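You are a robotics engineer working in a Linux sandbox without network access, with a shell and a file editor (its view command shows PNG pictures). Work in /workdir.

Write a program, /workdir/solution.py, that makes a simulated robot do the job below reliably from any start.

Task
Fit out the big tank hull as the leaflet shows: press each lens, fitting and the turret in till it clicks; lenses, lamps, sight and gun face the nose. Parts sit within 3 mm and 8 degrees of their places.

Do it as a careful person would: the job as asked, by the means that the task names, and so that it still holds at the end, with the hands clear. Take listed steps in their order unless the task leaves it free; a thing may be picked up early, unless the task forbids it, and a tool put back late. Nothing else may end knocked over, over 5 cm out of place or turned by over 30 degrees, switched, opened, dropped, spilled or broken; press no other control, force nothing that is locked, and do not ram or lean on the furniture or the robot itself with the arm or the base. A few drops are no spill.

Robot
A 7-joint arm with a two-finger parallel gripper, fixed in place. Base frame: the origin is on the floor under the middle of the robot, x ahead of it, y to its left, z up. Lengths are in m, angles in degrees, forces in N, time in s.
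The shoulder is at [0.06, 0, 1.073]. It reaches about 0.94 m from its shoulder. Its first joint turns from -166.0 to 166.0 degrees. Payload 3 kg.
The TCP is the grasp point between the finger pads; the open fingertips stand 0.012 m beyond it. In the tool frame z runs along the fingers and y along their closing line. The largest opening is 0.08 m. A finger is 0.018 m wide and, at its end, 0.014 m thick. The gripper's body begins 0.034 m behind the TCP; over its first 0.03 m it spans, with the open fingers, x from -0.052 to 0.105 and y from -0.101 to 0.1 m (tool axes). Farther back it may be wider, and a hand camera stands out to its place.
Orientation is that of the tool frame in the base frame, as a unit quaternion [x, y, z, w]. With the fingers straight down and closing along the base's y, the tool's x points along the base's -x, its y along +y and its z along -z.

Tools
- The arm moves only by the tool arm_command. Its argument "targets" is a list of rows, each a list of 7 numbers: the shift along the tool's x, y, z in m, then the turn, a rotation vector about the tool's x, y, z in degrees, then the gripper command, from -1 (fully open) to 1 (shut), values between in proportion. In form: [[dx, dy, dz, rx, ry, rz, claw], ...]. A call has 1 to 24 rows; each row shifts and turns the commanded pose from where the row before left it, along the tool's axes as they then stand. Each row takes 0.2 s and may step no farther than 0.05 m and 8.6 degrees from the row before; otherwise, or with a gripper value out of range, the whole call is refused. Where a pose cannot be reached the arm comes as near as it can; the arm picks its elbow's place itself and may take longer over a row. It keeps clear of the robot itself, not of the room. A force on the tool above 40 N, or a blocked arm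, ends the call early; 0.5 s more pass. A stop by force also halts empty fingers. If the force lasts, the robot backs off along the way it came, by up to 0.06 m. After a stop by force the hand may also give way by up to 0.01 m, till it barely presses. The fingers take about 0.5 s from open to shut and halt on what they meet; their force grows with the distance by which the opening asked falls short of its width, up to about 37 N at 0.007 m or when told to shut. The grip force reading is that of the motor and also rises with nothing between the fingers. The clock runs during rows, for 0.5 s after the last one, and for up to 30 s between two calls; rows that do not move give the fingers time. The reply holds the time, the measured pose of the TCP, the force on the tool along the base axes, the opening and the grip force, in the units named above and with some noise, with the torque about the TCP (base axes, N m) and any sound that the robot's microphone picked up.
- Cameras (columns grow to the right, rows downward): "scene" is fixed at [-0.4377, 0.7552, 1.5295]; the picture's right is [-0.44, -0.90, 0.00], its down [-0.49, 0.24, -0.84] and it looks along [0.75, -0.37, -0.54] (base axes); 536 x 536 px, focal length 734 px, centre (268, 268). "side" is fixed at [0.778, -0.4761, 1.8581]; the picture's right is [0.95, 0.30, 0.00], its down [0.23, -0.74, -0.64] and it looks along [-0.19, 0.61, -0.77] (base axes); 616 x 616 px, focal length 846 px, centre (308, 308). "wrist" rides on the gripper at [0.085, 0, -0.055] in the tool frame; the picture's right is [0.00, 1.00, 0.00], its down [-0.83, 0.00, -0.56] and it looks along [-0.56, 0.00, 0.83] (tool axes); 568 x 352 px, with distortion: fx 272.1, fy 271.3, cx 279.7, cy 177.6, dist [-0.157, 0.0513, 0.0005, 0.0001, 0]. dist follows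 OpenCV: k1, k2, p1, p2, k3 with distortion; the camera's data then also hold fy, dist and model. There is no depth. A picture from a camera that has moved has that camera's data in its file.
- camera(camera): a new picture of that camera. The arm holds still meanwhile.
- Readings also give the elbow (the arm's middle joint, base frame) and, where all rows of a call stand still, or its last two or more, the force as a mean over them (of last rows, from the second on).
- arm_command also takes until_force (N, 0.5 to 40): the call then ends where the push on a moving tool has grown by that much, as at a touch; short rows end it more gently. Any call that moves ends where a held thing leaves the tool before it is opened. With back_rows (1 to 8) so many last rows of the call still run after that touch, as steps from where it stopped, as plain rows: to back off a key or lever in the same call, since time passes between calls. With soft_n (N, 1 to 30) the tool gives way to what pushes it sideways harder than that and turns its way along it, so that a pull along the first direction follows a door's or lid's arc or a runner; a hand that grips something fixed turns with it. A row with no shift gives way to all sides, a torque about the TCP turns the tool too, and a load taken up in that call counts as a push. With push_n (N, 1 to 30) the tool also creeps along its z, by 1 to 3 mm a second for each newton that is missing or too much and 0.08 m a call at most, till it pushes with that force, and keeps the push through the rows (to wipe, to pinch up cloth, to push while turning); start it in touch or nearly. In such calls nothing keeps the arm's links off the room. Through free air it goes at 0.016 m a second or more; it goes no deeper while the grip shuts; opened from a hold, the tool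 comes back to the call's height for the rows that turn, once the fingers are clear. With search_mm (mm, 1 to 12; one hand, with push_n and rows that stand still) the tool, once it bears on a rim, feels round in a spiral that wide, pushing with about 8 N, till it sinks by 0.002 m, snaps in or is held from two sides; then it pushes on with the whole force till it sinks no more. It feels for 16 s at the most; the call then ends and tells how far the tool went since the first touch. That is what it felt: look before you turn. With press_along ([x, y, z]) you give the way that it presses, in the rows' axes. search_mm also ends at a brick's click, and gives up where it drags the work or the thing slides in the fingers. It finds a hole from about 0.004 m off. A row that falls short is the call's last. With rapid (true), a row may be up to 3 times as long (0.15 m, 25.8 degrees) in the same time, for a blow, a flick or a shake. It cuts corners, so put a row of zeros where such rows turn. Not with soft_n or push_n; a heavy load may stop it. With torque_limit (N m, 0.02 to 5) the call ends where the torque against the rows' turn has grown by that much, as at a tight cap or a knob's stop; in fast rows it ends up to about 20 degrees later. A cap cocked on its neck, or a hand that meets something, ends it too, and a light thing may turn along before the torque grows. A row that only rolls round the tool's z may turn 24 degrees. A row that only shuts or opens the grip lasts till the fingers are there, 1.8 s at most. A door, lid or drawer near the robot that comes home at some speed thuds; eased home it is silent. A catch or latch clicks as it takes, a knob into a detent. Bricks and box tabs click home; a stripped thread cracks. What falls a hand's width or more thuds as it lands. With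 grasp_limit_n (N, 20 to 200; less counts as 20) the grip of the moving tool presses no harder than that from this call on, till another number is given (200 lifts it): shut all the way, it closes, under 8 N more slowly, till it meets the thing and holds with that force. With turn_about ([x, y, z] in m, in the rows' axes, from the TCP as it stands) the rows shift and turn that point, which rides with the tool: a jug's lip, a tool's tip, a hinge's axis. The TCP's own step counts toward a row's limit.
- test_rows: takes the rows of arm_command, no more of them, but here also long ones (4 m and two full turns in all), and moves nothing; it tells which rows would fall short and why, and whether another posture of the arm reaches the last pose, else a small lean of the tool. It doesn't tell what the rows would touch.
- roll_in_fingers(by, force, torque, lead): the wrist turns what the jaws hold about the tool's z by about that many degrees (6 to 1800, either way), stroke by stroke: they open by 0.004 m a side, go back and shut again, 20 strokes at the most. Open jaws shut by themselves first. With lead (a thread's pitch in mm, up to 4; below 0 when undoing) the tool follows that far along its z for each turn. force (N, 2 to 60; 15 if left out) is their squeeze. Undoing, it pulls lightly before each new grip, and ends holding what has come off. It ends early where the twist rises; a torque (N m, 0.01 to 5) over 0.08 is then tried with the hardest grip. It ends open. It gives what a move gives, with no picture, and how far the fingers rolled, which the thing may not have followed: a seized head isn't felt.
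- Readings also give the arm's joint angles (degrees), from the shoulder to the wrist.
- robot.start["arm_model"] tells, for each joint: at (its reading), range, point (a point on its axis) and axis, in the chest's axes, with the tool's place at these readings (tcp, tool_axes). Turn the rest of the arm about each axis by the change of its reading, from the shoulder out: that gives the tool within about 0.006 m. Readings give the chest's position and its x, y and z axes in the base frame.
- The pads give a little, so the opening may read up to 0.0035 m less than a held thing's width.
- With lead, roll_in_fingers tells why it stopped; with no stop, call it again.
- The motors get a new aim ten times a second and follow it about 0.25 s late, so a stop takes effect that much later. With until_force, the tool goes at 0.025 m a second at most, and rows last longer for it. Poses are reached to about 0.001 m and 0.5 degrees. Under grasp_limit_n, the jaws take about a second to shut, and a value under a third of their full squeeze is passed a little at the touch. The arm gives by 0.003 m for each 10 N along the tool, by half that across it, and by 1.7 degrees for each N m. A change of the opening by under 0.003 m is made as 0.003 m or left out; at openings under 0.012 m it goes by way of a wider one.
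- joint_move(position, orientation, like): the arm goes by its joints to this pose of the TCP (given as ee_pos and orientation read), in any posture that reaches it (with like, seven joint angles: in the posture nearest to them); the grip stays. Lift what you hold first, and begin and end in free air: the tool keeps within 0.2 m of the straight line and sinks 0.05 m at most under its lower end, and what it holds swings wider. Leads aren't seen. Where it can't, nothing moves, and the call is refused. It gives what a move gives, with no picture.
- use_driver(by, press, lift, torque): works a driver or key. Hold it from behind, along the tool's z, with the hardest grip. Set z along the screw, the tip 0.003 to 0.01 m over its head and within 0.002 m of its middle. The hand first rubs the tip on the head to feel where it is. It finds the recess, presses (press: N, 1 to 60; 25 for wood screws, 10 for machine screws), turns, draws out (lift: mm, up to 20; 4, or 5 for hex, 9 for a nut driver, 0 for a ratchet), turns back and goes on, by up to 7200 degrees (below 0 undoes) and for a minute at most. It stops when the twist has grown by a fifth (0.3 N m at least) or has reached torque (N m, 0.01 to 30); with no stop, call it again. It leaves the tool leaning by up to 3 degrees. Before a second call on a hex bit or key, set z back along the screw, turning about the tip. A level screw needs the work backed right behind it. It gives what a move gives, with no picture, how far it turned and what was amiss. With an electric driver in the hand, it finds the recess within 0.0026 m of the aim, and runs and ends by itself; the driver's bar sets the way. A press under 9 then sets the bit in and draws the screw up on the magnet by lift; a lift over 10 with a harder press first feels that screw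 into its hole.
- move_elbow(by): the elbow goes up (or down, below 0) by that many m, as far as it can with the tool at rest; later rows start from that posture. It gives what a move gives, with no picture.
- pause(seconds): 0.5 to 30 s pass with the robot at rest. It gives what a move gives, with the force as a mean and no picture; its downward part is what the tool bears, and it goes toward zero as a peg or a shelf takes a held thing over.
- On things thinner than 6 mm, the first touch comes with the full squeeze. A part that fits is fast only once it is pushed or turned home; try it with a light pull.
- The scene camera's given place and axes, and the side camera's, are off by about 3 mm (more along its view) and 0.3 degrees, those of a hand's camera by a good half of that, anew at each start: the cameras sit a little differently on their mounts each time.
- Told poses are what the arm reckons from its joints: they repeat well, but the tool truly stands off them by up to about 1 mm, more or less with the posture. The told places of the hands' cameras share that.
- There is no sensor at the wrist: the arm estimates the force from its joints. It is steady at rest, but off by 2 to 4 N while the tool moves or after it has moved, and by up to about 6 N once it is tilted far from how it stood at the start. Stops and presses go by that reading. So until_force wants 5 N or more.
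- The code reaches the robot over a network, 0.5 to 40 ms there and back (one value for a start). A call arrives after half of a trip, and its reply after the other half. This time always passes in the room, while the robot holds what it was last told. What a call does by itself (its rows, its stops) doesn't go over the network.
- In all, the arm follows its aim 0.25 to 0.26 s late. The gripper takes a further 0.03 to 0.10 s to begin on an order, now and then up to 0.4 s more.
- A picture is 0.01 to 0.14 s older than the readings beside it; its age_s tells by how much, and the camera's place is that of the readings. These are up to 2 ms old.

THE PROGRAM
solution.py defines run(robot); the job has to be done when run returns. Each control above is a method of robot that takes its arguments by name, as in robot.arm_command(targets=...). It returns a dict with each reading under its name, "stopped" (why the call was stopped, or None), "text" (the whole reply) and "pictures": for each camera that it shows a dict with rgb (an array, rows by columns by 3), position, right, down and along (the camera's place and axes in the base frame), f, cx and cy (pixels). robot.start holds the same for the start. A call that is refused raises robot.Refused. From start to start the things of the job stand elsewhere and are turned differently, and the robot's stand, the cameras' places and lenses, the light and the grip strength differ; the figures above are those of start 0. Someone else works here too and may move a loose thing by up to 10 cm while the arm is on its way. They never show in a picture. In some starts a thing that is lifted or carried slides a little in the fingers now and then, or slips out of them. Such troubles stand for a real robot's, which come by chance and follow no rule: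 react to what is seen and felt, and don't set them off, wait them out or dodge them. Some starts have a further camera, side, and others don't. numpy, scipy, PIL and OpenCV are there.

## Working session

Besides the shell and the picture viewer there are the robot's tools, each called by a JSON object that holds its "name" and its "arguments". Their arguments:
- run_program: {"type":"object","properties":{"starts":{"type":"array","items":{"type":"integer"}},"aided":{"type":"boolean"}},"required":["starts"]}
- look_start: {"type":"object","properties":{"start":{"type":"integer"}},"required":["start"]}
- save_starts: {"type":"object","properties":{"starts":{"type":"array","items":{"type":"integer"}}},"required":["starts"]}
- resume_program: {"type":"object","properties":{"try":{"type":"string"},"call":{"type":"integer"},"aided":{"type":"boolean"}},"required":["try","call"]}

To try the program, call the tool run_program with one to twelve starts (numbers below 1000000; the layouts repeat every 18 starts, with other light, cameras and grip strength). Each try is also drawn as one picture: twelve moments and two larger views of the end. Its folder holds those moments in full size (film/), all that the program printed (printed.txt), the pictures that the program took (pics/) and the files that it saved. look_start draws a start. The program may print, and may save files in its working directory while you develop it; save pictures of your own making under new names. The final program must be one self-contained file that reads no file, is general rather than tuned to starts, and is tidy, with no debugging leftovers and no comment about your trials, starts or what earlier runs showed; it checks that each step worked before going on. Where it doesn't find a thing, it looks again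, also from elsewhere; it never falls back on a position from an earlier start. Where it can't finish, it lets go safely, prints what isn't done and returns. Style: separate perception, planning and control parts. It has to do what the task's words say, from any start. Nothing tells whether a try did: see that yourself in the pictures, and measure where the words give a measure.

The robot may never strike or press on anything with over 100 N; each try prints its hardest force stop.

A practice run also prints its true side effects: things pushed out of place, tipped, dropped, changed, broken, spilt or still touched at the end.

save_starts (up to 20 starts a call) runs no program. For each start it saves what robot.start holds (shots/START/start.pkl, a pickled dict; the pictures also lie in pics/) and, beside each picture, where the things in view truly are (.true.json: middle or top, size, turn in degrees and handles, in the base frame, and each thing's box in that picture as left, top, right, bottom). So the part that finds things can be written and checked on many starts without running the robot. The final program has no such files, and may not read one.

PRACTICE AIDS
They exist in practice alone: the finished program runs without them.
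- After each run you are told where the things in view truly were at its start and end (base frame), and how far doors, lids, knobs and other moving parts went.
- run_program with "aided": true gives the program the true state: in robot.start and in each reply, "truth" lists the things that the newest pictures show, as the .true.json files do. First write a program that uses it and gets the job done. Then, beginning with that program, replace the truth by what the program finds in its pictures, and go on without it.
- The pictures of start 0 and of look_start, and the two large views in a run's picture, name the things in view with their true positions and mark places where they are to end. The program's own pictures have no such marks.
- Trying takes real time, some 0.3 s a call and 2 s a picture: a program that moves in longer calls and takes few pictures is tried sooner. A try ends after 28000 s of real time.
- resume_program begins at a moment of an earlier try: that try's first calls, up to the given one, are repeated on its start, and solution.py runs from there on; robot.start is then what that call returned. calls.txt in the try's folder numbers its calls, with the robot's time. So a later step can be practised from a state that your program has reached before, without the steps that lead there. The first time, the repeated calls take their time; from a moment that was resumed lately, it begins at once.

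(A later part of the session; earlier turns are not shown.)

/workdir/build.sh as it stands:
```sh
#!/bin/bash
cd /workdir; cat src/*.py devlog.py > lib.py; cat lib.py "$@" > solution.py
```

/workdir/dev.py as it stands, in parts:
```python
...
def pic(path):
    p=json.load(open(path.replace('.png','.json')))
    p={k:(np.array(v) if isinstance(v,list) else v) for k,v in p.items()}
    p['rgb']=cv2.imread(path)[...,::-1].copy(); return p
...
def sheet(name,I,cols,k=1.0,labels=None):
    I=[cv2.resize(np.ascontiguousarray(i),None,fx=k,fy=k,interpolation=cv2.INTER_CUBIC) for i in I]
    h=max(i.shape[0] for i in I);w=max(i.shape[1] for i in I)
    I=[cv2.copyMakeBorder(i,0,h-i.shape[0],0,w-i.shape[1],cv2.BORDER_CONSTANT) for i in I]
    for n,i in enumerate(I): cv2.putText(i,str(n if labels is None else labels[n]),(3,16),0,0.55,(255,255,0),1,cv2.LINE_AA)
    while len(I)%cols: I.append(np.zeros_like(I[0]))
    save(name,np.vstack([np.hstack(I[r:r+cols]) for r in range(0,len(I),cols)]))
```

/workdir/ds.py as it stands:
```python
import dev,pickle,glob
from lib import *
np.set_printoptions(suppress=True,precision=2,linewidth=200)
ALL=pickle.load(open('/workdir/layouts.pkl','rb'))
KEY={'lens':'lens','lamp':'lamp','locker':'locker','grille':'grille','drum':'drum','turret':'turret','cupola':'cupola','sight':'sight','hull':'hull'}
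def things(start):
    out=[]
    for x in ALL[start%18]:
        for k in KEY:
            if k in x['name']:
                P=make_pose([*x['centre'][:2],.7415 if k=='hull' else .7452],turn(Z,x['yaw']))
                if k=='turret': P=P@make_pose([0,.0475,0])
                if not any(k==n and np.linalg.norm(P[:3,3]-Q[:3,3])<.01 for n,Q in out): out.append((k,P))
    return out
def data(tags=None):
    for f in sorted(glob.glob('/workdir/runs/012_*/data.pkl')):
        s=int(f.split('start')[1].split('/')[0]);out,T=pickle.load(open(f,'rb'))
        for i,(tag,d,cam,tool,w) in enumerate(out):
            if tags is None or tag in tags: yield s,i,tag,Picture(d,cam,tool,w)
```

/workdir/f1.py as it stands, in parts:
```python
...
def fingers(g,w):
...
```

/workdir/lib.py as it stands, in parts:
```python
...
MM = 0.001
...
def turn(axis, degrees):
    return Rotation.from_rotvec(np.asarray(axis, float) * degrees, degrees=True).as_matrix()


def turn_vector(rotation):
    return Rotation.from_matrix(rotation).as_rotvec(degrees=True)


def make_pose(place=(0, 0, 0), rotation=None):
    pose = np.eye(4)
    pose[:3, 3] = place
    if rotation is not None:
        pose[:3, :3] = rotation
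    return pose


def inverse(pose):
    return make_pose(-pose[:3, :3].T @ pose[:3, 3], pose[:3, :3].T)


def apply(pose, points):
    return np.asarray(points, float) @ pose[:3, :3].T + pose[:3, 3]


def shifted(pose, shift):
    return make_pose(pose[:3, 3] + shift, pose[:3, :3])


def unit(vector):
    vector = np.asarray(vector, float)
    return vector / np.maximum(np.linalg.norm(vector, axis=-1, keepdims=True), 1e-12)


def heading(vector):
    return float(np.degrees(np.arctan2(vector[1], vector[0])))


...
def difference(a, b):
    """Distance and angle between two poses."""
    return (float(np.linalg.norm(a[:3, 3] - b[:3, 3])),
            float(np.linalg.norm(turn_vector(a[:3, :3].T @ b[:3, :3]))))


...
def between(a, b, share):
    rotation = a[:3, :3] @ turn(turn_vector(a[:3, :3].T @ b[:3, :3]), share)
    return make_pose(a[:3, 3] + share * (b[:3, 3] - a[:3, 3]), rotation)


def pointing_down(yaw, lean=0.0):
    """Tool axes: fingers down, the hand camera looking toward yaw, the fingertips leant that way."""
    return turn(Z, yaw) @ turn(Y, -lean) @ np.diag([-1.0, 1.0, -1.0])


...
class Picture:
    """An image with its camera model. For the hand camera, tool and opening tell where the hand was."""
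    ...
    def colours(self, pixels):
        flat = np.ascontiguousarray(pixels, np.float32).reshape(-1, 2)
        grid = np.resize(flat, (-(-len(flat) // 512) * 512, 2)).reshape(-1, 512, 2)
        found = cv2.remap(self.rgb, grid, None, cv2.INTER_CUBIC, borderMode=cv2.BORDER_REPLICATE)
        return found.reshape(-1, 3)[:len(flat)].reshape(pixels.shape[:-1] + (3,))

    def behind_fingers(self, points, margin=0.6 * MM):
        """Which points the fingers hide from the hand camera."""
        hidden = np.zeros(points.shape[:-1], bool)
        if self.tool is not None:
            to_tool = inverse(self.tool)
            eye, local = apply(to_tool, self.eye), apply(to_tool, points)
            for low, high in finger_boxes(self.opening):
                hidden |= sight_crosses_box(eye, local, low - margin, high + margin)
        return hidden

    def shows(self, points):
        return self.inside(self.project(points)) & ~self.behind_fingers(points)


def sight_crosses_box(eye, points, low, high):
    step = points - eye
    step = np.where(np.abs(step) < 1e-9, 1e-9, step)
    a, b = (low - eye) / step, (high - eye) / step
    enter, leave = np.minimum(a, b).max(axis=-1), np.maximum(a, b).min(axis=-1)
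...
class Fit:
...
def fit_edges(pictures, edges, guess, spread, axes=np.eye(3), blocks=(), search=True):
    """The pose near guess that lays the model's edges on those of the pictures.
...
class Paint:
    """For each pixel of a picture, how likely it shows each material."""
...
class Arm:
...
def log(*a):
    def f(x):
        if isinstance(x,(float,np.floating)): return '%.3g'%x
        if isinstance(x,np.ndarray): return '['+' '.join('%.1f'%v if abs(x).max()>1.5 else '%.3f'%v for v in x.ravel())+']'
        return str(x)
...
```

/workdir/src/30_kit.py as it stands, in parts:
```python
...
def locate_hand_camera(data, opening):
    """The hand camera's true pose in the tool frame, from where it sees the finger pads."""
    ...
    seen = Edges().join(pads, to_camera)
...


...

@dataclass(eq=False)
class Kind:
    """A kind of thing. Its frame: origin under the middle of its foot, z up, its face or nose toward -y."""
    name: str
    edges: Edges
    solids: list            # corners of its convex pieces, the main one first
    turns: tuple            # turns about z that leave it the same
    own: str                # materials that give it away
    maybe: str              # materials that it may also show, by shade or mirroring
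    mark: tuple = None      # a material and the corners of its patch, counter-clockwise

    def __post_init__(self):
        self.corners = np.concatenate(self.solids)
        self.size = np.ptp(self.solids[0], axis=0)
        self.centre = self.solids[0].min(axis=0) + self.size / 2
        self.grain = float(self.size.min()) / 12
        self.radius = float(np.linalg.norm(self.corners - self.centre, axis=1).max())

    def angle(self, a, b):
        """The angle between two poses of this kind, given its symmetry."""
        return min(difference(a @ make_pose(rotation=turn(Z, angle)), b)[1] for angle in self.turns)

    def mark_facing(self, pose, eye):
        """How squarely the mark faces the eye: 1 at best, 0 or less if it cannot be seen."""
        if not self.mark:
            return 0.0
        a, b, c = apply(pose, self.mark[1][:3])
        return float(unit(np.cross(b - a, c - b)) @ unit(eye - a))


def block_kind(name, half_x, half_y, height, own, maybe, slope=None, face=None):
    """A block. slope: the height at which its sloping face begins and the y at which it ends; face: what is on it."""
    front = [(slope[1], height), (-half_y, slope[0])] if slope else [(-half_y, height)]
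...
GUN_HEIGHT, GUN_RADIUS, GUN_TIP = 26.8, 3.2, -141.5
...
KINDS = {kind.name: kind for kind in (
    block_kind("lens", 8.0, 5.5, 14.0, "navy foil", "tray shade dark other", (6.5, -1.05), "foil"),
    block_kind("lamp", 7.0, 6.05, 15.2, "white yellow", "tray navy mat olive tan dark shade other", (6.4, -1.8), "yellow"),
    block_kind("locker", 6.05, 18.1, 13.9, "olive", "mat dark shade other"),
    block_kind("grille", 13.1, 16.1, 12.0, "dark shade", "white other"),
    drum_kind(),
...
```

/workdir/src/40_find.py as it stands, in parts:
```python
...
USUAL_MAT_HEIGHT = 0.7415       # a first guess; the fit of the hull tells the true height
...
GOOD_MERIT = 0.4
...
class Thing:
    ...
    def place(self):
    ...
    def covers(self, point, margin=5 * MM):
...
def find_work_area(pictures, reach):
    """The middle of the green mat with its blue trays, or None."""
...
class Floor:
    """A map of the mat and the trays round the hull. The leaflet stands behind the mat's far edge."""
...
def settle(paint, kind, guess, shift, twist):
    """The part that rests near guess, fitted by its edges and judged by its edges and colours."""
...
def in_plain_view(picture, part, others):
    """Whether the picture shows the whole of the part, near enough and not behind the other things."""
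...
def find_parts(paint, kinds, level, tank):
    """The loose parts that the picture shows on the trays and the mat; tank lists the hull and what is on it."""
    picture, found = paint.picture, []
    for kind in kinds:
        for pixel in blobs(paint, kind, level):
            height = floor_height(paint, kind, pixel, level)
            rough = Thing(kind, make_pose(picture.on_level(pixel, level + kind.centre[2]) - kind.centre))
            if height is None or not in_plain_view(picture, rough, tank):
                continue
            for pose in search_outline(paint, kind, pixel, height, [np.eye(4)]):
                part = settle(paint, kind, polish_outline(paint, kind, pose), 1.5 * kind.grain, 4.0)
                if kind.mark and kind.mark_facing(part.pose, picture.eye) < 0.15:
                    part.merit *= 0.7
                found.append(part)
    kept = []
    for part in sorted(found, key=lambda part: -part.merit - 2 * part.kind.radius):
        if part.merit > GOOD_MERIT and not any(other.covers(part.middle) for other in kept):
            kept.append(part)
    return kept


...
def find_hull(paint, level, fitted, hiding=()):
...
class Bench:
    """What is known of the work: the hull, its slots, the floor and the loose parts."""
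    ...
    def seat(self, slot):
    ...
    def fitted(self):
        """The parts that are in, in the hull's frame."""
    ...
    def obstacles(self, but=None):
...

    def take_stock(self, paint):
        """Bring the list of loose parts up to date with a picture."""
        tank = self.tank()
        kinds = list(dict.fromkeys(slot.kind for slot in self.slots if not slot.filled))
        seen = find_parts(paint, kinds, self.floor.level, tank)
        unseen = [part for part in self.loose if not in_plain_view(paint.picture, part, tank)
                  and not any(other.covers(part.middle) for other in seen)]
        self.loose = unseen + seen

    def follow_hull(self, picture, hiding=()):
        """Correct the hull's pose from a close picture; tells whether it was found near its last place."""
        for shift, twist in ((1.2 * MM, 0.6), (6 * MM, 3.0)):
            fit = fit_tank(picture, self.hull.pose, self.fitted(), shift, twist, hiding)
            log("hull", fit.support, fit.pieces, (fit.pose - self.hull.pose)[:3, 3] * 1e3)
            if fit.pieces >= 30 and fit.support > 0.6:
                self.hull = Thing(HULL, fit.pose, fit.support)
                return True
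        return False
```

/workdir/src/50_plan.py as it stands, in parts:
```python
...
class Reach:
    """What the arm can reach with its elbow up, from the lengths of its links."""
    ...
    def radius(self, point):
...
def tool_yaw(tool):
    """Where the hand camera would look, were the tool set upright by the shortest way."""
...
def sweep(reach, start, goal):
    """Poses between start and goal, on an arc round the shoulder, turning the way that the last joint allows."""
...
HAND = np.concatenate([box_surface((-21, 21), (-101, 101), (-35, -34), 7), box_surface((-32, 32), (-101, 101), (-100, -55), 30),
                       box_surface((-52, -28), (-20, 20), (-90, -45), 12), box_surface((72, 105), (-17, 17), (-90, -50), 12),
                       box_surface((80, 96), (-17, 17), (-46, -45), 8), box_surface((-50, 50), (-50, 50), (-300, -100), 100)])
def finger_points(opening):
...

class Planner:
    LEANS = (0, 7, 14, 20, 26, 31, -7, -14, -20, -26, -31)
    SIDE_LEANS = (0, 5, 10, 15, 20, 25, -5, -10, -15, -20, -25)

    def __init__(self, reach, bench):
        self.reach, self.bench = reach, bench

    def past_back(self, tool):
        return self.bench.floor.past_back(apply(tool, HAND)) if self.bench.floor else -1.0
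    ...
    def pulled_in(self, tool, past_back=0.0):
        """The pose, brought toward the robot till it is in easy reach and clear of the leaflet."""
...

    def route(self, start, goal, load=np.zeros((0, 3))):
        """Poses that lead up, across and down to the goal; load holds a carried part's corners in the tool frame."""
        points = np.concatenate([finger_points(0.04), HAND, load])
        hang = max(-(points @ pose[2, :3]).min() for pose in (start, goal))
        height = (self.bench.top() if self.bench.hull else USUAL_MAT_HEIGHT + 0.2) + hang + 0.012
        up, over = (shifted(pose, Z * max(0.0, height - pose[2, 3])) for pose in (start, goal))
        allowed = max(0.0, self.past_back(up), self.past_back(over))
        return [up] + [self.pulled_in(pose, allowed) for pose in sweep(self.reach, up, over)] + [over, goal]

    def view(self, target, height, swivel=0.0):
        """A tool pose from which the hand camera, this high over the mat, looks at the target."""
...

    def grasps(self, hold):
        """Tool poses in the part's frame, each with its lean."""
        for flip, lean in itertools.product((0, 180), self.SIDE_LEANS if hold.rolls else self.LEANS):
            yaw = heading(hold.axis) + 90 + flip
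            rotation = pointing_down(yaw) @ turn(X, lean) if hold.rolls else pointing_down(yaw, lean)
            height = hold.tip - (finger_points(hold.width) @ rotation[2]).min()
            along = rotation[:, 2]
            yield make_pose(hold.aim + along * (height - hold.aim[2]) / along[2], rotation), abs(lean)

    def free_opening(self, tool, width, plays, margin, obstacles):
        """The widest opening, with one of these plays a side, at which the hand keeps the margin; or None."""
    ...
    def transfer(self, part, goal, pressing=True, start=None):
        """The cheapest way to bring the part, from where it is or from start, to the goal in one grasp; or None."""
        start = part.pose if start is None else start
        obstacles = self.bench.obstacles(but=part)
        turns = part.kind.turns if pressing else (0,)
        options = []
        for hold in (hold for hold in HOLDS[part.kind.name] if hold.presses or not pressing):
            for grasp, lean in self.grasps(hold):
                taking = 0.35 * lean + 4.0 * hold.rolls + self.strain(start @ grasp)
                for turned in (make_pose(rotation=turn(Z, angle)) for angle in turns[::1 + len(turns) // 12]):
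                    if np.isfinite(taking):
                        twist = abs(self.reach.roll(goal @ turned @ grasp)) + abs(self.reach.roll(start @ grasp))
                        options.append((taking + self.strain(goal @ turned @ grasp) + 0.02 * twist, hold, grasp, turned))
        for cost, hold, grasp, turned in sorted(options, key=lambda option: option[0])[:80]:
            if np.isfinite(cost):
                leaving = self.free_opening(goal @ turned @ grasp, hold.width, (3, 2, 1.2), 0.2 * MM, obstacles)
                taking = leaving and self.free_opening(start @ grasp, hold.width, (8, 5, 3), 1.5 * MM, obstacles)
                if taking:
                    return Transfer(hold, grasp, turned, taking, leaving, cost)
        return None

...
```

```bash
cd /workdir && python3 - <<'EOF'
p='src/30_kit.py';s=open(p).read()
a=s.index('@dataclass(eq=False)\nclass Hold')
s=s[:a]+'''@dataclass(eq=False)
class Hold:
    """A way to pinch a part."""
    axis: np.ndarray        # the line along which the fingers close
    width: float
    aim: np.ndarray         # the tool's z passes through this point
    tip: float              # height of the fingers' lowest point over the part's foot
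    price: float = 0.0
    rolls: bool = False     # the part is round between the fingers, so the hand may lean toward either finger
    presses: bool = True    # the part can be pressed home in this hold


def make_hold(axis, width, aim, tip, **options):
    return Hold(axis, width * MM, np.array(aim, float) * MM, tip * MM, **options)


def block_holds(name):
    """Across the block, low or higher up, and lengthwise; a sloping face leaves only a low hold for carrying."""
    width, length, _ = KINDS[name].size / MM
    lengthwise = (make_hold(Y, length, (0, 0, 17), 2.0, price=6.0, presses=False) if KINDS[name].mark
                  else make_hold(Y, length, (0, 0, 17), 4.7))
    return [make_hold(X, width, (0, 0, 17), 4.7), make_hold(X, width, (0, 0, 18), 7.2, price=9.0), lengthwise]


HOLDS = {name: block_holds(name) for name in ("lens", "lamp", "locker", "grille", "sight")}
HOLDS["drum"] = [make_hold(X, 30.4, (0, 0, 16), 7.3),
                 make_hold(Y, 16.9, (0, 0, 12.7), 7.0, price=4.0, rolls=True),
                 make_hold(X, 30.4, (0, 0, 18), 12.0, price=4.0, presses=False)]
HOLDS["turret"] = [make_hold(X, 54.5, (0, 0, 38), 25.6),
                   make_hold(X, 2 * GUN_RADIUS, (0, -58, GUN_HEIGHT), 17.0, presses=False)]
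HOLDS["cupola"] = [make_hold(turn(Z, angle) @ X, 19.0, (0, 0, 14), 2.0) for angle in (0, 45, 90, 135)]
'''
open(p,'w').write(s)
p='src/50_plan.py';s=open(p).read()
s=s.replace("0.35 * lean + 4.0 * hold.rolls +","hold.price + 0.35 * lean +")
s=s.replace('''    def route(self, start, goal, load=np.zeros((0, 3))):
        """Poses that lead up, across and down to the goal; load holds a carried part's corners in the tool frame."""
        points = np.concatenate([finger_points(0.04), HAND, load])
        hang = max(-(points @ pose[2, :3]).min() for pose in (start, goal))
        height = (self.bench.top() if self.bench.hull else USUAL_MAT_HEIGHT + 0.2) + hang + 0.012
        up, over = (shifted(pose, Z * max(0.0, height - pose[2, 3])) for pose in (start, goal))
        allowed''','''    def lifted(self, tool, load=None):
        """The pose, raised till hand and load pass over everything on the bench."""
        points = np.concatenate([finger_points(0.06), HAND] + ([load.corners()] if load else []))
        top = self.bench.top() if self.bench.hull else USUAL_MAT_HEIGHT + 0.2
        return shifted(tool, Z * max(0.0, top + 0.012 - apply(tool, points)[:, 2].min()))

    def route(self, start, goal, load=None):
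        """Poses that lead up, across and down to the goal."""
        up, over = self.lifted(start, load), self.lifted(goal, load)
        allowed''')
s=s.replace('''[self.pulled_in(pose, allowed) for pose in sweep(self.reach, up, over)] + [over, goal]''','''[self.pulled_in(self.lifted(pose, load), allowed) for pose in sweep(self.reach, up, over)] + [over, goal]''')
s=s.replace('''class Planner:''','''@dataclass(eq=False)
class Load:
    """A part in the fingers."""
    kind: Kind
    held: np.ndarray        # its pose in the tool frame
    width: float

    def corners(self):
        return apply(self.held, self.kind.corners)

    def tool_for(self, pose):
        return pose @ inverse(self.held)


class Planner:''')
open(p,'w').write(s)

p='src/40_find.py';s=open(p).read()
s=s.replace('''    kept = []
    for part in sorted(found, key=lambda part: -part.merit - 2 * part.kind.radius):
        if part.merit > GOOD_MERIT and not any(other.covers(part.middle) for other in kept):
            kept.append(part)
    return kept
''','''    return found


def recognise(paint, part):
    """Correct the part's pose and merit from a picture that shows its last place."""
    guesses = [part.pose] + ([part.pose @ make_pose(rotation=turn(Z, 180))] if part.kind.mark else [])
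    best = max((settle(paint, part.kind, guess, 2 * MM, 4.0) for guess in guesses), key=lambda thing: thing.merit)
    part.pose, part.merit = best.pose, best.merit


def locate_in_fingers(picture, kind, held):
    """The fit, in the tool frame, of a part that was last held at this pose and may have slid since."""
    tool = picture.tool
    firm, slid = (fit_edges([picture], kind.edges, tool @ held, [shift, 0.15 * MM, shift, 0.2, pitch, 0.2], tool[:3, :3])
                  for shift, pitch in ((0.4 * MM, 0.7), (3 * MM, 7.0)))
    log("  inhand", *[x for f in (firm, slid) for x in (f.support, f.pieces, (inverse(tool) @ f.pose - held)[:3, 3] * 1e3,
                      turn_vector((inverse(tool) @ f.pose)[:3, :3] @ held[:3, :3].T))])
    best = slid if slid.support > firm.support + 0.12 else firm
    return Fit(inverse(tool) @ best.pose, best.support, best.pieces)
''')
a=s.index('    def take_stock');b=s.index('    def follow_hull')
s=s[:a]+'''    def take_stock(self, paint, wanted=None):
        """Bring the list of loose parts up to date with a picture; the wanted part is checked in any case."""
        tank = self.tank()
        shown = [part for part in self.loose if part is wanted or in_plain_view(paint.picture, part, tank)]
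        for part in shown:
            recognise(paint, part)
        kinds = list(dict.fromkeys(slot.kind for slot in self.slots if not slot.filled))
        seen = []
        for part in sorted(shown + find_parts(paint, kinds, self.floor.level, tank),
                           key=lambda part: -part.merit - 2 * part.kind.radius - 0.1 * (part in shown)):
            if part.merit > GOOD_MERIT and not any(other.covers(part.middle) for other in seen):
                seen.append(part)
        log("  stock", *["%s%s %.2f" % ("+" if p not in shown else "" if p in seen else "-", p.kind.name, p.merit) for p in dict.fromkeys(shown + seen)])
        self.loose = seen + [part for part in self.loose
                             if part not in shown and not any(other.covers(part.middle) for other in seen)]

'''+s[b:]
s=s.replace('log("hull", fit','log("  hull", fit')
open(p,'w').write(s)
EOF
cat > src/60_arm.py <<'EOF'


# ======================================================================== control

class Setback(Exception):
    """A step did not go as planned."""


class Arm:
    """The robot's arm, gripper, microphone and cameras."""

    ROW_SHIFT, ROW_TURN, ROWS = 0.045, 8.0, 24
    GIVE = np.diag([0.5, 0.5, 1.0])     # how the arm yields along the tool's axes, relatively
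    PRESS_STEP, PRESS_LIMIT = 1.6 * MM, 32.0

    def __init__(self, robot):
        self.robot = robot
        self.reach = Reach(robot.start)
        self.sounds = ""
        self._read(robot.start)
        self.want_opening(self.opening)
        self.mount = locate_hand_camera(robot.start["pictures"]["wrist"], self.opening)

    def _read(self, reply):
        self.tool = make_pose(reply["ee_pos"], Rotation.from_quat(reply["orientation"]).as_matrix())
        self.force = np.array(reply["contact_force"], float)
        self.opening = float(reply["opening"])
        self.stopped = reply.get("stopped")
        self.sounds += str(reply.get("heard") or "")
        self.joints = np.array(reply["joint angles"]); (self.stopped or reply.get("heard")) and log("  !", self.stopped, reply.get("heard"))

    def _run(self, rows, **options):
        for first in range(0, len(rows), self.ROWS):
            targets = [[*map(float, row), self.claw] for row in rows[first:first + self.ROWS]]
            self._read(self.robot.arm_command(targets=targets, **options))
            if self.stopped:
                return False
        return True

    def heard(self, sound):
        """Whether this sound came since it was last asked for."""
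        came, self.sounds = sound in self.sounds, self.sounds.replace(sound, "")
        return came

    def want_opening(self, opening):
        """The opening for the moves to come."""
        self.claw = float(np.clip(1.0 - opening / 0.04, -1.0, 1.0))

    def set_opening(self, opening):
        self.want_opening(opening)
        self._run([np.zeros(6)])

    def follow(self, poses, step=ROW_SHIFT, **options):
        """Go through the poses on straight lines; tells whether the arm got through without a stop."""
        rows, last = [], self.tool
        for goal in poses:
            distance, angle = difference(last, goal)
            count = int(np.ceil(max(distance / step, angle / self.ROW_TURN) - 1e-6))
            points = [last] + [between(last, goal, (i + 1) / count) for i in range(count)]
            changes = [inverse(a) @ b for a, b in zip(points, points[1:])]
            rows += [[*change[:3, 3], *turn_vector(change[:3, :3])] for change in changes]
            last = goal
        return self._run(rows, **options)

    def move(self, *poses, step=ROW_SHIFT):
        if not self.follow(poses, step):
            raise Setback(f"a move was stopped: {self.stopped}")

    def feel_toward(self, goal):
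        """Go to the goal slowly and end at a touch; tells whether there was none."""
        return self.follow([goal], 4 * MM, until_force=7.0)

    def nudge(self, shift):
        return self._run([[*(shift @ self.tool[:3, :3]), 0.0, 0.0, 0.0]])

    def press(self, way, travel):
        """Push along the way, step by step, till a click or the limit, and ease off; tells whether it clicked."""
        axes, start, rest = self.tool[:3, :3], self.tool[:3, 3], self.force
        yielding = axes @ self.GIVE @ axes.T @ way
        asked, push, clicked = np.zeros(3), 0.0, False
        self.heard("snap")
        while not clicked and push < self.PRESS_LIMIT and (self.tool[:3, 3] - start) @ way < travel:
            step = self.PRESS_STEP * (unit(yielding) if push > 3.0 else way)
            if not self.nudge(step):
                return self.heard("snap")
            asked, push, clicked = asked + step, (rest - self.force) @ way, self.heard("snap")
            log("    p", asked @ way * 1e3, (self.tool[:3, 3] - start) * 1e3, self.force - rest, self.opening * 1e3)
        self.nudge(self.tool[:3, 3] - start - asked + 0.7 * MM * way)
        log("    eased", (self.tool[:3, 3] - start) * 1e3, self.force - rest)
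        return clicked

    def look(self):
        data = self.robot.camera(camera="wrist")["pictures"]["wrist"]
        return Picture(data, self.tool @ self.mount, self.tool, self.opening)

    def fixed_views(self):
        names = [name for name in self.robot.start["pictures"] if name != "wrist"]
        return [Picture(self.robot.camera(camera=name)["pictures"][name]) for name in names]
EOF
cat > src/70_job.py <<'EOF'


# ======================================================================== the job

def backed(tool, distance):
    return shifted(tool, -distance * tool[:3, 2])


class Job:
    WIDE_VIEW, CLOSE_VIEW = 0.31, 0.19      # heights of the hand camera over the mat
    HOVER = 0.05
    ATTEMPTS = 8

    def __init__(self, robot):
        self.arm = Arm(robot)
        self.reach = self.arm.reach
        self.bench = Bench()
        self.plan = Planner(self.reach, self.bench)
        self.load = None

    # ---- looking

    def go(self, goal):
        self.arm.move(*self.plan.route(self.arm.tool, goal, self.load))

    def look_at(self, target, height, swivel=0.0):
        if not self.load:
            self.arm.want_opening(0.08)
        self.go(self.plan.view(target, height, swivel))
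        return Paint(self.arm.look())

    def seek_hull(self, likely):
        """Look for the hull at the likely place, then all round the robot; returns the picture that shows it."""
        bench = self.bench
        bearing = 0.0 if likely is None else self.reach.bearing(likely)
        around = [self.reach.shoulder + turn(Z, bearing + angle) @ X * 0.68 for angle in (0, 20, -20, 45, -45, 70, -70, 95, -95)]
        for target in ([] if likely is None else [likely]) + around:
            paint = self.look_at(target, self.WIDE_VIEW)
            hiding = [Thing(self.load.kind, self.arm.tool @ self.load.held)] if self.load else []
            hull = find_hull(paint, bench.floor.level if bench.floor else USUAL_MAT_HEIGHT, bench.fitted(), hiding)
            log("seek hull", hull and hull.merit, hull and hull.place, hull and heading(hull.pose[:3, 0]))
            if hull:
                bench.hull = hull
                return paint
        raise Setback("the hull was not found")

    def survey(self):
        """Find the hull, map the mat and list the parts on the trays."""
        bench = self.bench
        paints = [self.seek_hull(find_work_area(self.arm.fixed_views(), self.reach))]
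        bearing = self.reach.bearing(bench.hull.place)
        across = bench.hull.pose[:3, 0]
        paints += [self.look_at(bench.hull.place + side * 0.22 * across, self.WIDE_VIEW) for side in (1, -1)]
        bench.floor = Floor(paints, bench.hull, bearing)
        log("floor", bench.floor.level * 1e3, *bench.floor.trays)
        for tray in sorted(bench.floor.trays, key=lambda tray: tray @ across):
            for offset in (-0.06, 0.06):
                bench.take_stock(self.look_at(tray + offset * bench.floor.outward, self.CLOSE_VIEW))

    def search(self, kind, near=None):
        """Look over the bench till a loose part of this kind shows."""
        bench = self.bench
        known = sum(part.kind is kind for part in bench.loose)
        for target, height, swivel in self.plan.search_views(near):
            bench.take_stock(self.look_at(target, height, swivel))
            if sum(part.kind is kind for part in bench.loose) > known:
                return
        raise Setback(f"no loose {kind.name} was found")

    # ---- handling

    def take(self, part, transfer):
        """Check the part from close by, grip it and lift it."""
        arm, expected = self.arm, part.pose
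        arm.want_opening(transfer.taking)
        self.go(backed(part.pose @ transfer.grasp, self.HOVER))
        self.bench.take_stock(Paint(arm.look()), wanted=part)
        distance, angle = difference(expected, part.pose)
        log("  close look", part.merit, distance * 1e3, angle, part.place * 1e3, heading(part.pose[:3, 0]), arm.joints)
        if part not in self.bench.loose:
            if not any(other.kind is part.kind and np.linalg.norm(other.place - expected[:3, 3]) < 0.11 for other in self.bench.loose):
                self.search(part.kind, expected[:3, 3])
            raise Setback(f"the {part.kind.name} was not where it had been")
        tool, width = part.pose @ transfer.grasp, transfer.hold.width
        if angle > 15 or not self.plan.free_opening(tool, transfer.taking, (0,), 0.0, self.bench.obstacles(but=part)):
            raise Setback(f"the {part.kind.name} needs another grasp")
        arm.move(backed(tool, 0.025))
        if not arm.feel_toward(tool):
            arm.move(backed(arm.tool, self.HOVER))
            raise Setback(f"the fingers met something on their way to the {part.kind.name}")
        arm.set_opening(0.0)
        log("  gripped", arm.opening * 1e3, (inverse(tool) @ arm.tool)[:3, 3] * 1e3, turn_vector((inverse(tool) @ arm.tool)[:3, :3]), arm.force)
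        if not -3.5 * MM < arm.opening - width < 1.0 * MM:
            self.let_go(transfer.taking)
            raise Setback(f"the grip on the {part.kind.name} was not right")
        miss = inverse(arm.tool) @ tool
        between_pads = make_pose(miss[:3, 3] * [1, 0, 1], turn(Y, turn_vector(miss[:3, :3])[1]))
        self.load = Load(part.kind, between_pads @ inverse(transfer.grasp), arm.opening)
        self.bench.loose.remove(part)
        arm.move(shifted(arm.tool, 0.012 * Z), step=6 * MM)

    def let_go(self, opening):
        self.arm.set_opening(opening)
        self.load = None
        self.arm.move(backed(self.arm.tool, 0.024), step=8 * MM)

    def check_load(self, picture):
        """Measure how the part sits in the fingers."""
        if abs(self.arm.opening - self.load.width) > 2 * MM:
            raise Setback(f"the {self.load.kind.name} is no longer held as it was")
        fit = locate_in_fingers(picture, self.load.kind, self.load.held)
        self.load.held = fit.pose

    def set_down(self, pose, opening):
        arm, load = self.arm, self.load
        self.go(shifted(load.tool_for(pose), 0.02 * Z))
        self.check_load(arm.look())
        arm.move(shifted(load.tool_for(pose), 0.006 * Z))
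        arm.follow([shifted(load.tool_for(pose), -0.003 * Z)], MM, until_force=5.0)
        self.bench.loose.append(Thing(load.kind, pose))
        self.let_go(opening)

    def line_up(self, slot, turned):
        """Bring the load over its slot by sight; returns the tool's pose with the part seated."""
        arm, bench, load = self.arm, self.bench, self.load
        for _ in range(4):
            expected = load.tool_for(bench.seat(slot) @ turned)
            self.go(self.plan.lifted(expected, load))
            picture = arm.look()
            self.check_load(picture)
            if not bench.follow_hull(picture, [Thing(load.kind, arm.tool @ load.held)]):
                self.seek_hull(bench.hull.place)
                continue
            seated = load.tool_for(bench.seat(slot) @ turned)
            distance, angle = difference(expected, seated)
            log("  lined up", distance * 1e3, angle, arm.joints)
            if distance < 6 * MM and angle < 4.0:
                return seated
        raise Setback(f"the {load.kind.name} could not be lined up")

    def press_in(self, slot, transfer):
        """Press the load into its slot till it clicks, and let go of it."""
        arm = self.arm
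        for _ in range(3):
            seated = self.line_up(slot, transfer.turn)
            mouth = shifted(seated, (slot.depth + 2 * MM) * Z)
            arm.move(shifted(mouth, 3 * MM * Z), step=0.01)
            arm.move(mouth)
            clicked = arm.press(-Z, slot.depth + 5 * MM)
            log("  pressed", clicked, (arm.tool - seated)[:3, 3] * 1e3)
            if clicked:
                self.let_go(transfer.leaving)
                slot.filled = True
                return
        raise Setback(f"the {slot.kind.name} did not click in")

    def fit_one(self, kind):
        """Bring the farthest loose part of this kind into the nearest free slot, or a step nearer to that."""
        bench = self.bench
        if not any(part.kind is kind for part in bench.loose):
            self.search(kind)
        part = max((part for part in bench.loose if part.kind is kind), key=lambda part: self.reach.radius(part.place))
        slot = min((slot for slot in bench.slots if slot.kind is kind and not slot.filled),
                   key=lambda slot: np.linalg.norm(bench.seat(slot)[:3, 3] - part.place))
        transfer = self.plan.transfer(part, bench.seat(slot))
        log(kind.name, part.place * 1e3, transfer and (round(transfer.cost), transfer.hold.width, round(difference(transfer.grasp, make_pose(rotation=pointing_down(tool_yaw(transfer.grasp))))[1])))
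        if transfer:
            self.take(part, transfer)
            self.press_in(slot, transfer)
            return
        staging = self.plan.staging(part, bench.seat(slot))
        if not staging:
            raise Setback(f"no grasp suits the {kind.name}")
        pose, transfer = staging
        log("  staging", pose[:3, 3] * 1e3, transfer.hold.width)
        self.take(part, transfer)
        self.set_down(pose, transfer.leaving)

    def run(self):
        bench = self.bench
        self.survey()
        for kind in dict.fromkeys(slot.kind for slot in bench.slots):
            for _ in range(self.ATTEMPTS):
                if all(slot.filled for slot in bench.slots if slot.kind is kind):
                    break
                try:
                    self.fit_one(kind)
                except Setback as setback:
                    print("Setback:", setback); log("SETBACK", setback)
                    if self.load:
                        self.arm.look()
                        return
        self.look_at(bench.hull.place, self.CLOSE_VIEW + 0.03)
        print("missing:", [slot.kind.name for slot in bench.slots if not slot.filled])


def run(robot):
    Job(robot).run()
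EOF
python3 - <<'EOF'
p='/workdir/src/50_plan.py';s=open(p).read()
s=s.replace('''    def grasps(self, hold):''','''    def search_views(self, near=None):
        """Targets, heights and swivels of views that cover the mat, those near this place first."""
        floor, hull = self.bench.floor, self.bench.hull
        near = hull.place if near is None else near
        across = np.cross(Z, floor.outward)
        spots = [hull.place + a * across + b * floor.outward for a in np.arange(-0.36, 0.37, 0.18) for b in (-0.12, 0.0, 0.12)]
        spots.sort(key=lambda spot: np.linalg.norm(spot - near))
        return [(near, 0.22, 0.0)] + [(spot, 0.19, swivel) for swivel in (0.0, -70.0, 70.0) for spot in spots]

    def grasps(self, hold):''')
open(p,'w').write(s)
EOF
./build.sh && python3 t6.py | grep -E "None|^11"
```

```text
11 14 [ 0.06 -0.  ] dru S(100 t45 w17 c28)w30 l14 c7|tur S(126 t0 w6 c17)w54 l0
```

{"name": "run_program", "arguments": {"starts": [36]}}

```text
start 36: the program ran to its end; ended at 305 s after 272 calls; force stops 0; side effects: none; picture: runs/014_start36/film.png
truly, at the start (base frame, m): big tank hull middle [0.57, 0.363, 0.769], turned -37.0 degrees; foil lens block middle [0.358, 0.473, 0.752], turned -61.0 degrees; foil lens block middle [0.647, 0.147, 0.752], turned -51.0 degrees; model headlamp middle [0.326, 0.541, 0.753], turned -73.0 degrees; model headlamp middle [0.69, 0.105, 0.753], turned -35.0 degrees; big stowage locker middle [0.43, 0.507, 0.752], turned -62.0 degrees; big stowage locker middle [0.693, 0.2, 0.752], turned -49.0 degrees; engine grille middle [0.394, 0.584, 0.752], turned -70.0 degrees; engine grille middle [0.751, 0.248, 0.752], turned -41.0 degrees; model fuel drum middle [0.505, 0.548,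 0.756], turned -59.0 degrees; model fuel drum middle [0.8, 0.295, 0.756], turned -50.0 degrees; big gun turret middle [0.822, 0.16, 0.767], turned -45.0 degrees; foil gun sight middle [0.734, 0.057, 0.753], turned -50.0 degrees; round cupola middle [0.471, 0.621, 0.751], turned -65.0 degrees
truly, at the end (base frame, m): big tank hull middle [0.568, 0.359, 0.769], turned -38.0 degrees; foil lens block middle [0.512, 0.329, 0.8], turned -38.0 degrees; foil lens block middle [0.554, 0.297, 0.8], turned -38.0 degrees; model headlamp middle [0.479, 0.319, 0.8], turned -38.0 degrees; model headlamp middle [0.552, 0.263, 0.8], turned -37.0 degrees; big stowage locker middle [0.527, 0.388, 0.801], turned -38.0 degrees; big stowage locker middle [0.607, 0.327, 0.801], turned -38.0 degrees; engine grille middle [0.394, 0.584, 0.752], turned -70.0 degrees; engine grille middle [0.751, 0.248, 0.752], turned -41.0 degrees; model fuel drum middle [0.615, 0.454, 0.797], turned 142.0 degrees; model fuel drum middle [0.648, 0.427, 0.798], turned -38.0 degrees; big gun turret middle [0.533, 0.313, 0.804], turned -37.0 degrees; foil gun sight middle [0.548, 0.35, 0.827], turned -37.0 degrees; round cupola middle [0.58, 0.356, 0.825], turned -63.0 degrees; blue kitting tray middle [0.415, 0.55, 0.747], turned -65.0 degrees; leaflet middle [0.794, 0.554, 0.883], turned -46.0 degrees
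Setback: no grasp suits the grille
Setback: no grasp suits the grille
Setback: no grasp suits the grille
Setback: no grasp suits the grille
Setback: no grasp suits the grille
Setback: no grasp suits the grille
Setback: no grasp suits the grille
Setback: no grasp suits the grille
missing: ['grille', 'grille']
```

```bash
cd /workdir && cut -c1-220 runs/014_start36/log.txt | head -45; grep -A3 -B3 "^grille" runs/014_start36/log.txt | head -8 | cut -c1-200
```

```text
seek hull 0.924 [0.569 0.362 0.742] -37.4
floor 742 [0.772 0.178 0.742] [0.418 0.558 0.742]
  stock +drum 0.92 +locker 0.85 +grille 0.82 +lens 0.76 +lamp 0.65 +cupola 0.44
  stock drum 0.80 grille 0.89 cupola 0.74
  stock +drum 0.89 +grille 0.79 +lamp 0.76 +locker 0.74 +lens 0.75 +turret 0.40 +sight 0.61
  stock drum 0.92 grille 0.90 -turret 0.35 +turret 0.85
lens [647.5 147.6 745.3] (1, np.float64(0.016), 0)
  stock grille 0.70 lamp 0.75 locker 0.77 lens 0.61 sight 0.64
  close look 0.612 0.611 0.85 [647.0 147.5 745.3] -50 [-0.4 33.5 14.5 114.1 -13.7 34.2 -15.6]
  gripped 15.3 [0.565 -0.272 1.093] [-0.401 0.098 -0.338] [1.200 0.800 -0.200]
  inhand 1 10 [-0.216 -0.000 -0.299] [-0.015 0.139 0.011] 1 10 [-0.578 -0.000 0.158] [-0.013 1.472 0.010]
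  hull 0.88 125 [0.845 -0.751 0.359]
  lined up 1.61 0.392 [11.7 29.9 18.9 119.9 -17.6 32.8 -8.9]
    p 1.6 [0.000 0.000 -1.300] [0.200 1.300 -0.400] 15.3
    p 3.2 [-0.2 0.2 -2.9] [-1.6 6.6 0.1] 15.3
    p 4.8 [-0.1 0.4 -4.4] [1.000 0.100 0.500] 15.3
    p 6.4 [-0.1 0.5 -4.5] [-1.0 -1.0 4.9] 15.3
    p 8 [0.0 0.6 -4.9] [-1.5 0.1 7.6] 15.3
    p 9.6 [0.0 0.6 -4.9] [-1.6 1.3 9.6] 15.3
    p 11.2 [0.1 0.7 -4.9] [-3.1 0.4 14.0] 15.3
    p 12.8 [0.2 0.8 -5.0] [-3.9 0.0 16.0] 15.3
    p 14.4 [0.3 0.8 -5.3] [-5.4 -1.8 20.3] 15.3
  ! None snap
    p 16 [0.2 0.9 -5.4] [-5.3 -1.5 23.6] 15.3
    eased [0.3 0.9 -5.4] [0.5 0.2 4.6]
  pressed True [0.807 0.282 0.167]
lens [358.6 474.3 745.3] (1, np.float64(0.016), 0)
  stock locker 0.76 lens 0.61 lamp 0.73
  close look 0.615 1.67 0.411 [358.4 472.6 745.3] -60.6 [37.2 28.7 19.4 123.9 -18.1 29.9 40.6]
  gripped 15.3 [-0.445 -0.068 0.212] [-0.280 0.164 -0.166] [1.1 -0.2 -2.8]
  inhand 1 10 [-0.021 -0.000 0.073] [0.001 0.059 -0.001] 1 10 [0.825 -0.000 -0.303] [0.0 3.1 -0.0]
  hull 0.882 220 [-0.846 -0.055 0.004]
  lined up 0.985 0.634 [14.0 25.7 21.4 124.3 -16.8 32.8 -4.4]
    p 1.6 [-0.200 0.000 -1.000] [0.300 -0.500 -1.300] 15.3
    p 3.2 [0.1 0.5 -3.1] [1.6 0.6 1.6] 15.3
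    p 4.8 [-0.2 0.5 -4.0] [3.3 0.5 1.5] 15.3
    p 6.4 [0.1 0.6 -4.6] [1.0 0.1 3.9] 15.3
    p 8 [0.3 0.7 -4.7] [0.0 -0.5 7.3] 15.3
    p 9.6 [0.2 0.8 -4.7] [0.9 -0.2 11.0] 15.3
    p 11.2 [0.2 0.8 -4.8] [0.1 -0.8 13.4] 15.3
  ! None snap
    p 12.8 [0.3 0.6 -5.5] [0.2 -3.1 14.8] 15.3
    eased [0.3 0.7 -5.5] [4.6 -0.8 0.0]
  pressed True [0.465 0.181 -0.394]
lamp [689.3 105.3 745.3] (1, np.float64(0.014), 0)
    p 14.4 [1.0 0.1 -6.4] [-2.5 -3.3 17.6] 11.2
    eased [1.1 0.1 -6.4] [0.5 1.3 2.2]
  pressed True [0.643 0.352 -0.093]
grille [848.0 204.8 745.3] None
SETBACK no grasp suits the grille
grille [848.0 204.8 745.3] None
SETBACK no grasp suits the grille
grille [848.0 204.8 745.3] None
```

View /workdir/runs/014_start36/film.png

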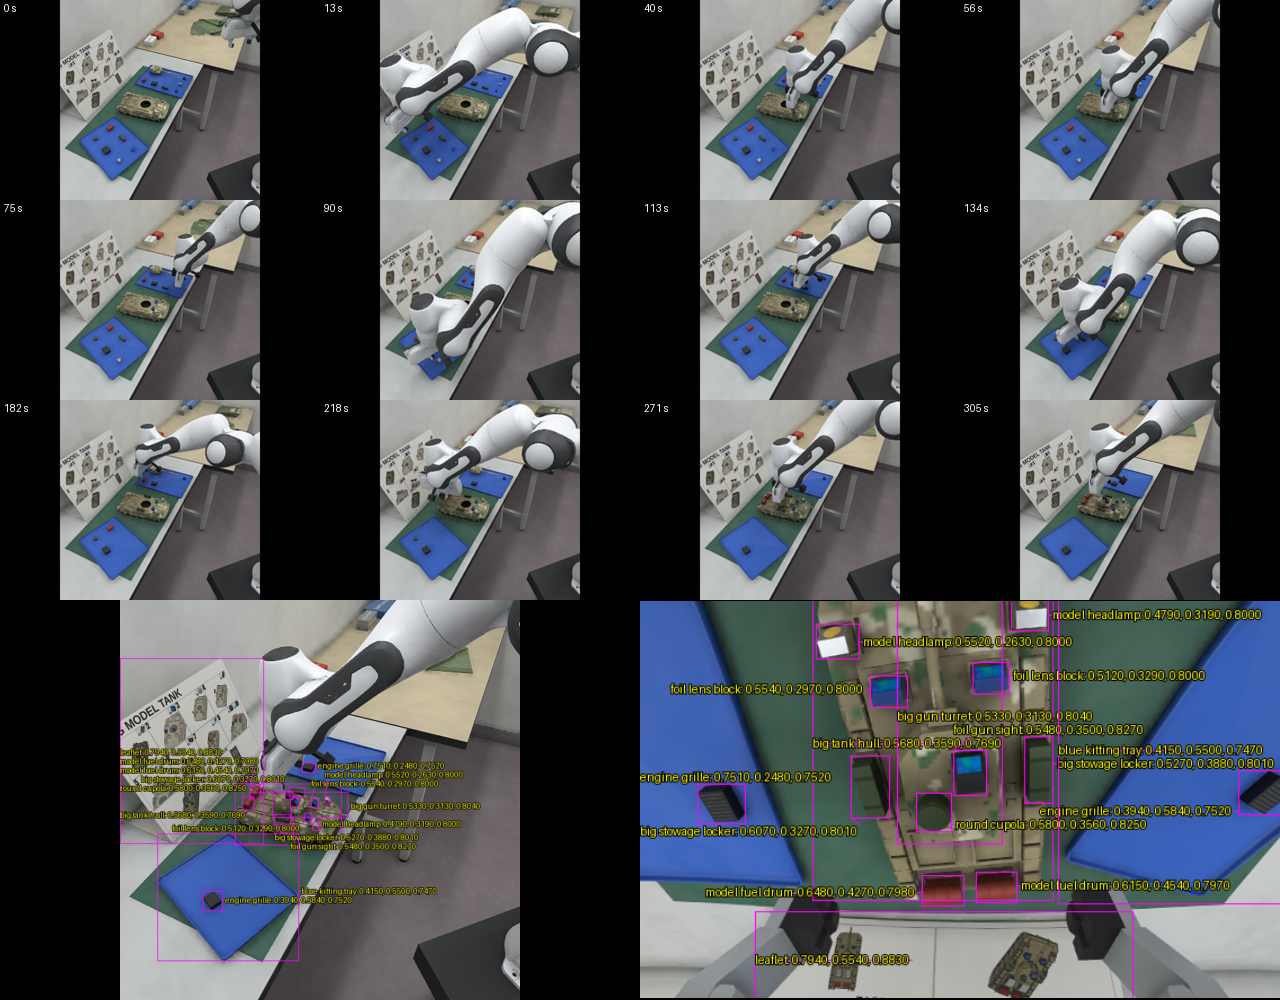

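```bash
cd /workdir && grep -v "^    " runs/014_start36/log.txt | grep -E "stock|^[a-z]|pressed|close look" | uniq | cut -c1-150 | sed -n '14,100p' | grep -v "^grille\|close look"; ls runs/014_start36/pics | tr '\n' ' '
```

```text
  pressed True [0.465 0.181 -0.394]
lamp [689.3 105.3 745.3] (1, np.float64(0.014), 0)
  stock lamp 0.86 grille 0.78 sight 0.64
  pressed True [0.270 1.016 -0.454]
lamp [326.1 540.5 745.3] (1, np.float64(0.014), 0)
  stock lamp 0.79 -cupola 0.32
  pressed True [0.521 0.118 -0.465]
locker [692.8 200.9 745.2] (1, np.float64(0.0121), 0)
  stock grille 0.72 locker 0.89 drum 0.71 +grille 0.53
  pressed True [0.109 0.311 -0.328]
locker [431.0 507.2 745.3] (1, np.float64(0.0121), 0)
  stock locker 0.87 grille 0.83 drum 0.90
  pressed True [0.643 0.352 -0.093]
drum [802.5 297.3 745.6] (5, 0.0304, 7)
  stock drum 0.92 -grille 0.15
  pressed True [1.213 0.164 1.096]
drum [505.5 548.4 745.4] (7, 0.0169, 0)
  stock drum 0.86 +cupola 0.44
  pressed True [-0.443 0.241 0.217]
turret [856.1 194.4 745.7] (10, 0.0545, 14)
  stock grille 0.85 turret 0.77
  pressed True [0.546 0.293 -0.447]
cupola [470.6 620.2 745.3] (0, 0.019, 0)
  stock cupola 0.70
  pressed True [1.8 1.3 -2.8]
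sight [734.3 57.0 745.1] (1, np.float64(0.0141), 0)
  stock sight 0.75 +grille 0.81
  pressed True [-0.445 0.047 0.309]
000_scene.json 000_scene.png 000_side.json 000_side.png 000_wrist.json 000_wrist.png 001_scene.json 001_scene.png 002_side.json 002_side.png 004_wrist.json 004_wrist.png 007_wrist.json 007_wrist.png 009_wrist.json 009_wrist.png 011_wrist.json 011_wrist.png 014_wrist.json 014_wrist.png 016_wrist.json 016_wrist.png 019_wrist.json 019_wrist.png 021_wrist.json 021_wrist.png 029_wrist.json 029_wrist.png 048_wrist.json 048_wrist.png 056_wrist.json 056_wrist.png 073_wrist.json 073_wrist.png 080_wrist.json 080_wrist.png 098_wrist.json 098_wrist.png 105_wrist.json 105_wrist.png 123_wrist.json 123_wrist.png 130_wrist.json 130_wrist.png 148_wrist.json 148_wrist.png 155_wrist.json 155_wrist.png 174_wrist.json 174_wrist.png 180_wrist.json 180_wrist.png 203_wrist.json 203_wrist.png 210_wrist.json 210_wrist.png 228_wrist.json 228_wrist.png 234_wrist.json 234_wrist.png 256_wrist.json 256_wrist.png 262_wrist.json 262_wrist.png 282_wrist.json 282_wrist.png 289_wrist.json 289_wrist.png 306_wrist.json 306_wrist.png 
```

```bash
cd /workdir && python3 -c "
import dev
W=[dev.pic('runs/014_start36/pics/%03d_wrist.png'%i)['rgb'] for i in (123,80,29,282)]
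dev.sheet('a',W,2,1.0)"; grep -A14 "^cupola" runs/014_start36/log.txt | cut -c1-160 | tail -12;  grep -E "inhand|hull" runs/014_start36/log.txt | cut -c1-150
```

```text
  gripped 18 [-0.061 0.018 0.168] [0.202 -0.157 0.073] [1.400 0.500 1.300]
  inhand 0.606 33 [-0.034 -0.119 0.009] [-0.047 -0.151 0.000] 0.818 33 [-2.3 -0.2 2.2] [-0.059 1.412 0.001]
  hull 0.844 371 [-0.054 0.694 0.493]
  lined up 3.45 1.36 [17.5 33.2 17.6 109.1 -14.9 39.8 -8.8]
    p 1.6 [-0.100 0.000 -1.200] [0.700 0.700 -1.200] 18
    p 3.2 [0.1 0.1 -2.7] [0.0 2.1 -1.1] 18
    p 4.8 [0.0 0.1 -5.2] [-0.800 0.900 0.500] 18
    p 6.4 [0.1 0.1 -6.2] [0.400 -0.100 -1.000] 18
    p 8 [0.4 0.0 -7.1] [1.200 1.000 -1.100] 18
    p 9.6 [0.5 0.2 -7.5] [4.2 2.9 1.8] 18
    p 11.2 [0.6 0.2 -7.8] [3.6 2.4 3.5] 18
    p 12.8 [1.0 0.5 -11.0] [3.1 1.7 3.2] 18
seek hull 0.924 [0.569 0.362 0.742] -37.4
  inhand 1 10 [-0.216 -0.000 -0.299] [-0.015 0.139 0.011] 1 10 [-0.578 -0.000 0.158] [-0.013 1.472 0.010]
  hull 0.88 125 [0.845 -0.751 0.359]
  inhand 1 10 [-0.021 -0.000 0.073] [0.001 0.059 -0.001] 1 10 [0.825 -0.000 -0.303] [0.0 3.1 -0.0]
  hull 0.882 220 [-0.846 -0.055 0.004]
  inhand 1 10 [-0.278 0.000 -0.334] [0.000 0.060 -0.000] 0.625 16 [8.1 0.0 5.4] [-0.0 9.1 0.0]
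  hull 0.928 166 [0.225 -1.429 -0.123]
  inhand 0.9 10 [-0.180 -0.000 -0.135] [-0.004 -0.034 0.004] 0.75 16 [3.5 0.0 4.1] [0.0 -15.4 -0.0]
  hull 0.898 187 [0.311 1.016 -0.181]
  inhand 1 21 [-0.105 -0.077 -0.266] [-0.044 -0.672 -0.036] 1 21 [-0.200 -0.076 -0.250] [-0.044 -0.859 -0.036]
  hull 0.846 266 [0.005 -0.112 0.103]
  inhand 0.857 21 [-0.481 -0.123 -0.650] [-0.056 -0.636 -0.065] 1 21 [-0.481 -0.112 -0.489] [-0.0 -1.8 -0.1]
  hull 0.81 300 [0.149 -0.050 0.355]
  inhand 0.7 20 [0.269 0.000 0.222] [-0.007 -0.153 0.005] 0.8 20 [2.3 -0.0 -1.2] [-0.008 -1.417 0.007]
  hull 0.926 176 [0.903 -1.378 -0.981]
  inhand 0.906 32 [0.160 -0.090 -0.782] [-0.035 0.006 0.029] 0.971 34 [0.869 -0.077 -1.193] [-0.033 0.437 0.069]
  hull 0.828 296 [-0.118 0.718 0.203]
  inhand 0.854 96 [1.471 0.015 -0.081] [-0.288 -0.025 -0.138] 0.865 96 [1.6 0.0 -0.2] [-0.295 0.036 -0.117]
  hull 0.845 207 [-2.8 -2.6 0.3]
  inhand 0.606 33 [-0.034 -0.119 0.009] [-0.047 -0.151 0.000] 0.818 33 [-2.3 -0.2 2.2] [-0.059 1.412 0.001]
  hull 0.844 371 [-0.054 0.694 0.493]
  inhand 0.9 10 [-0.416 0.000 -0.556] [0.014 0.119 -0.012] 1 10 [-1.222 0.000 -0.164] [0.0 -1.7 -0.0]
  hull 0.846 447 [-0.065 -0.402 -0.676]
```

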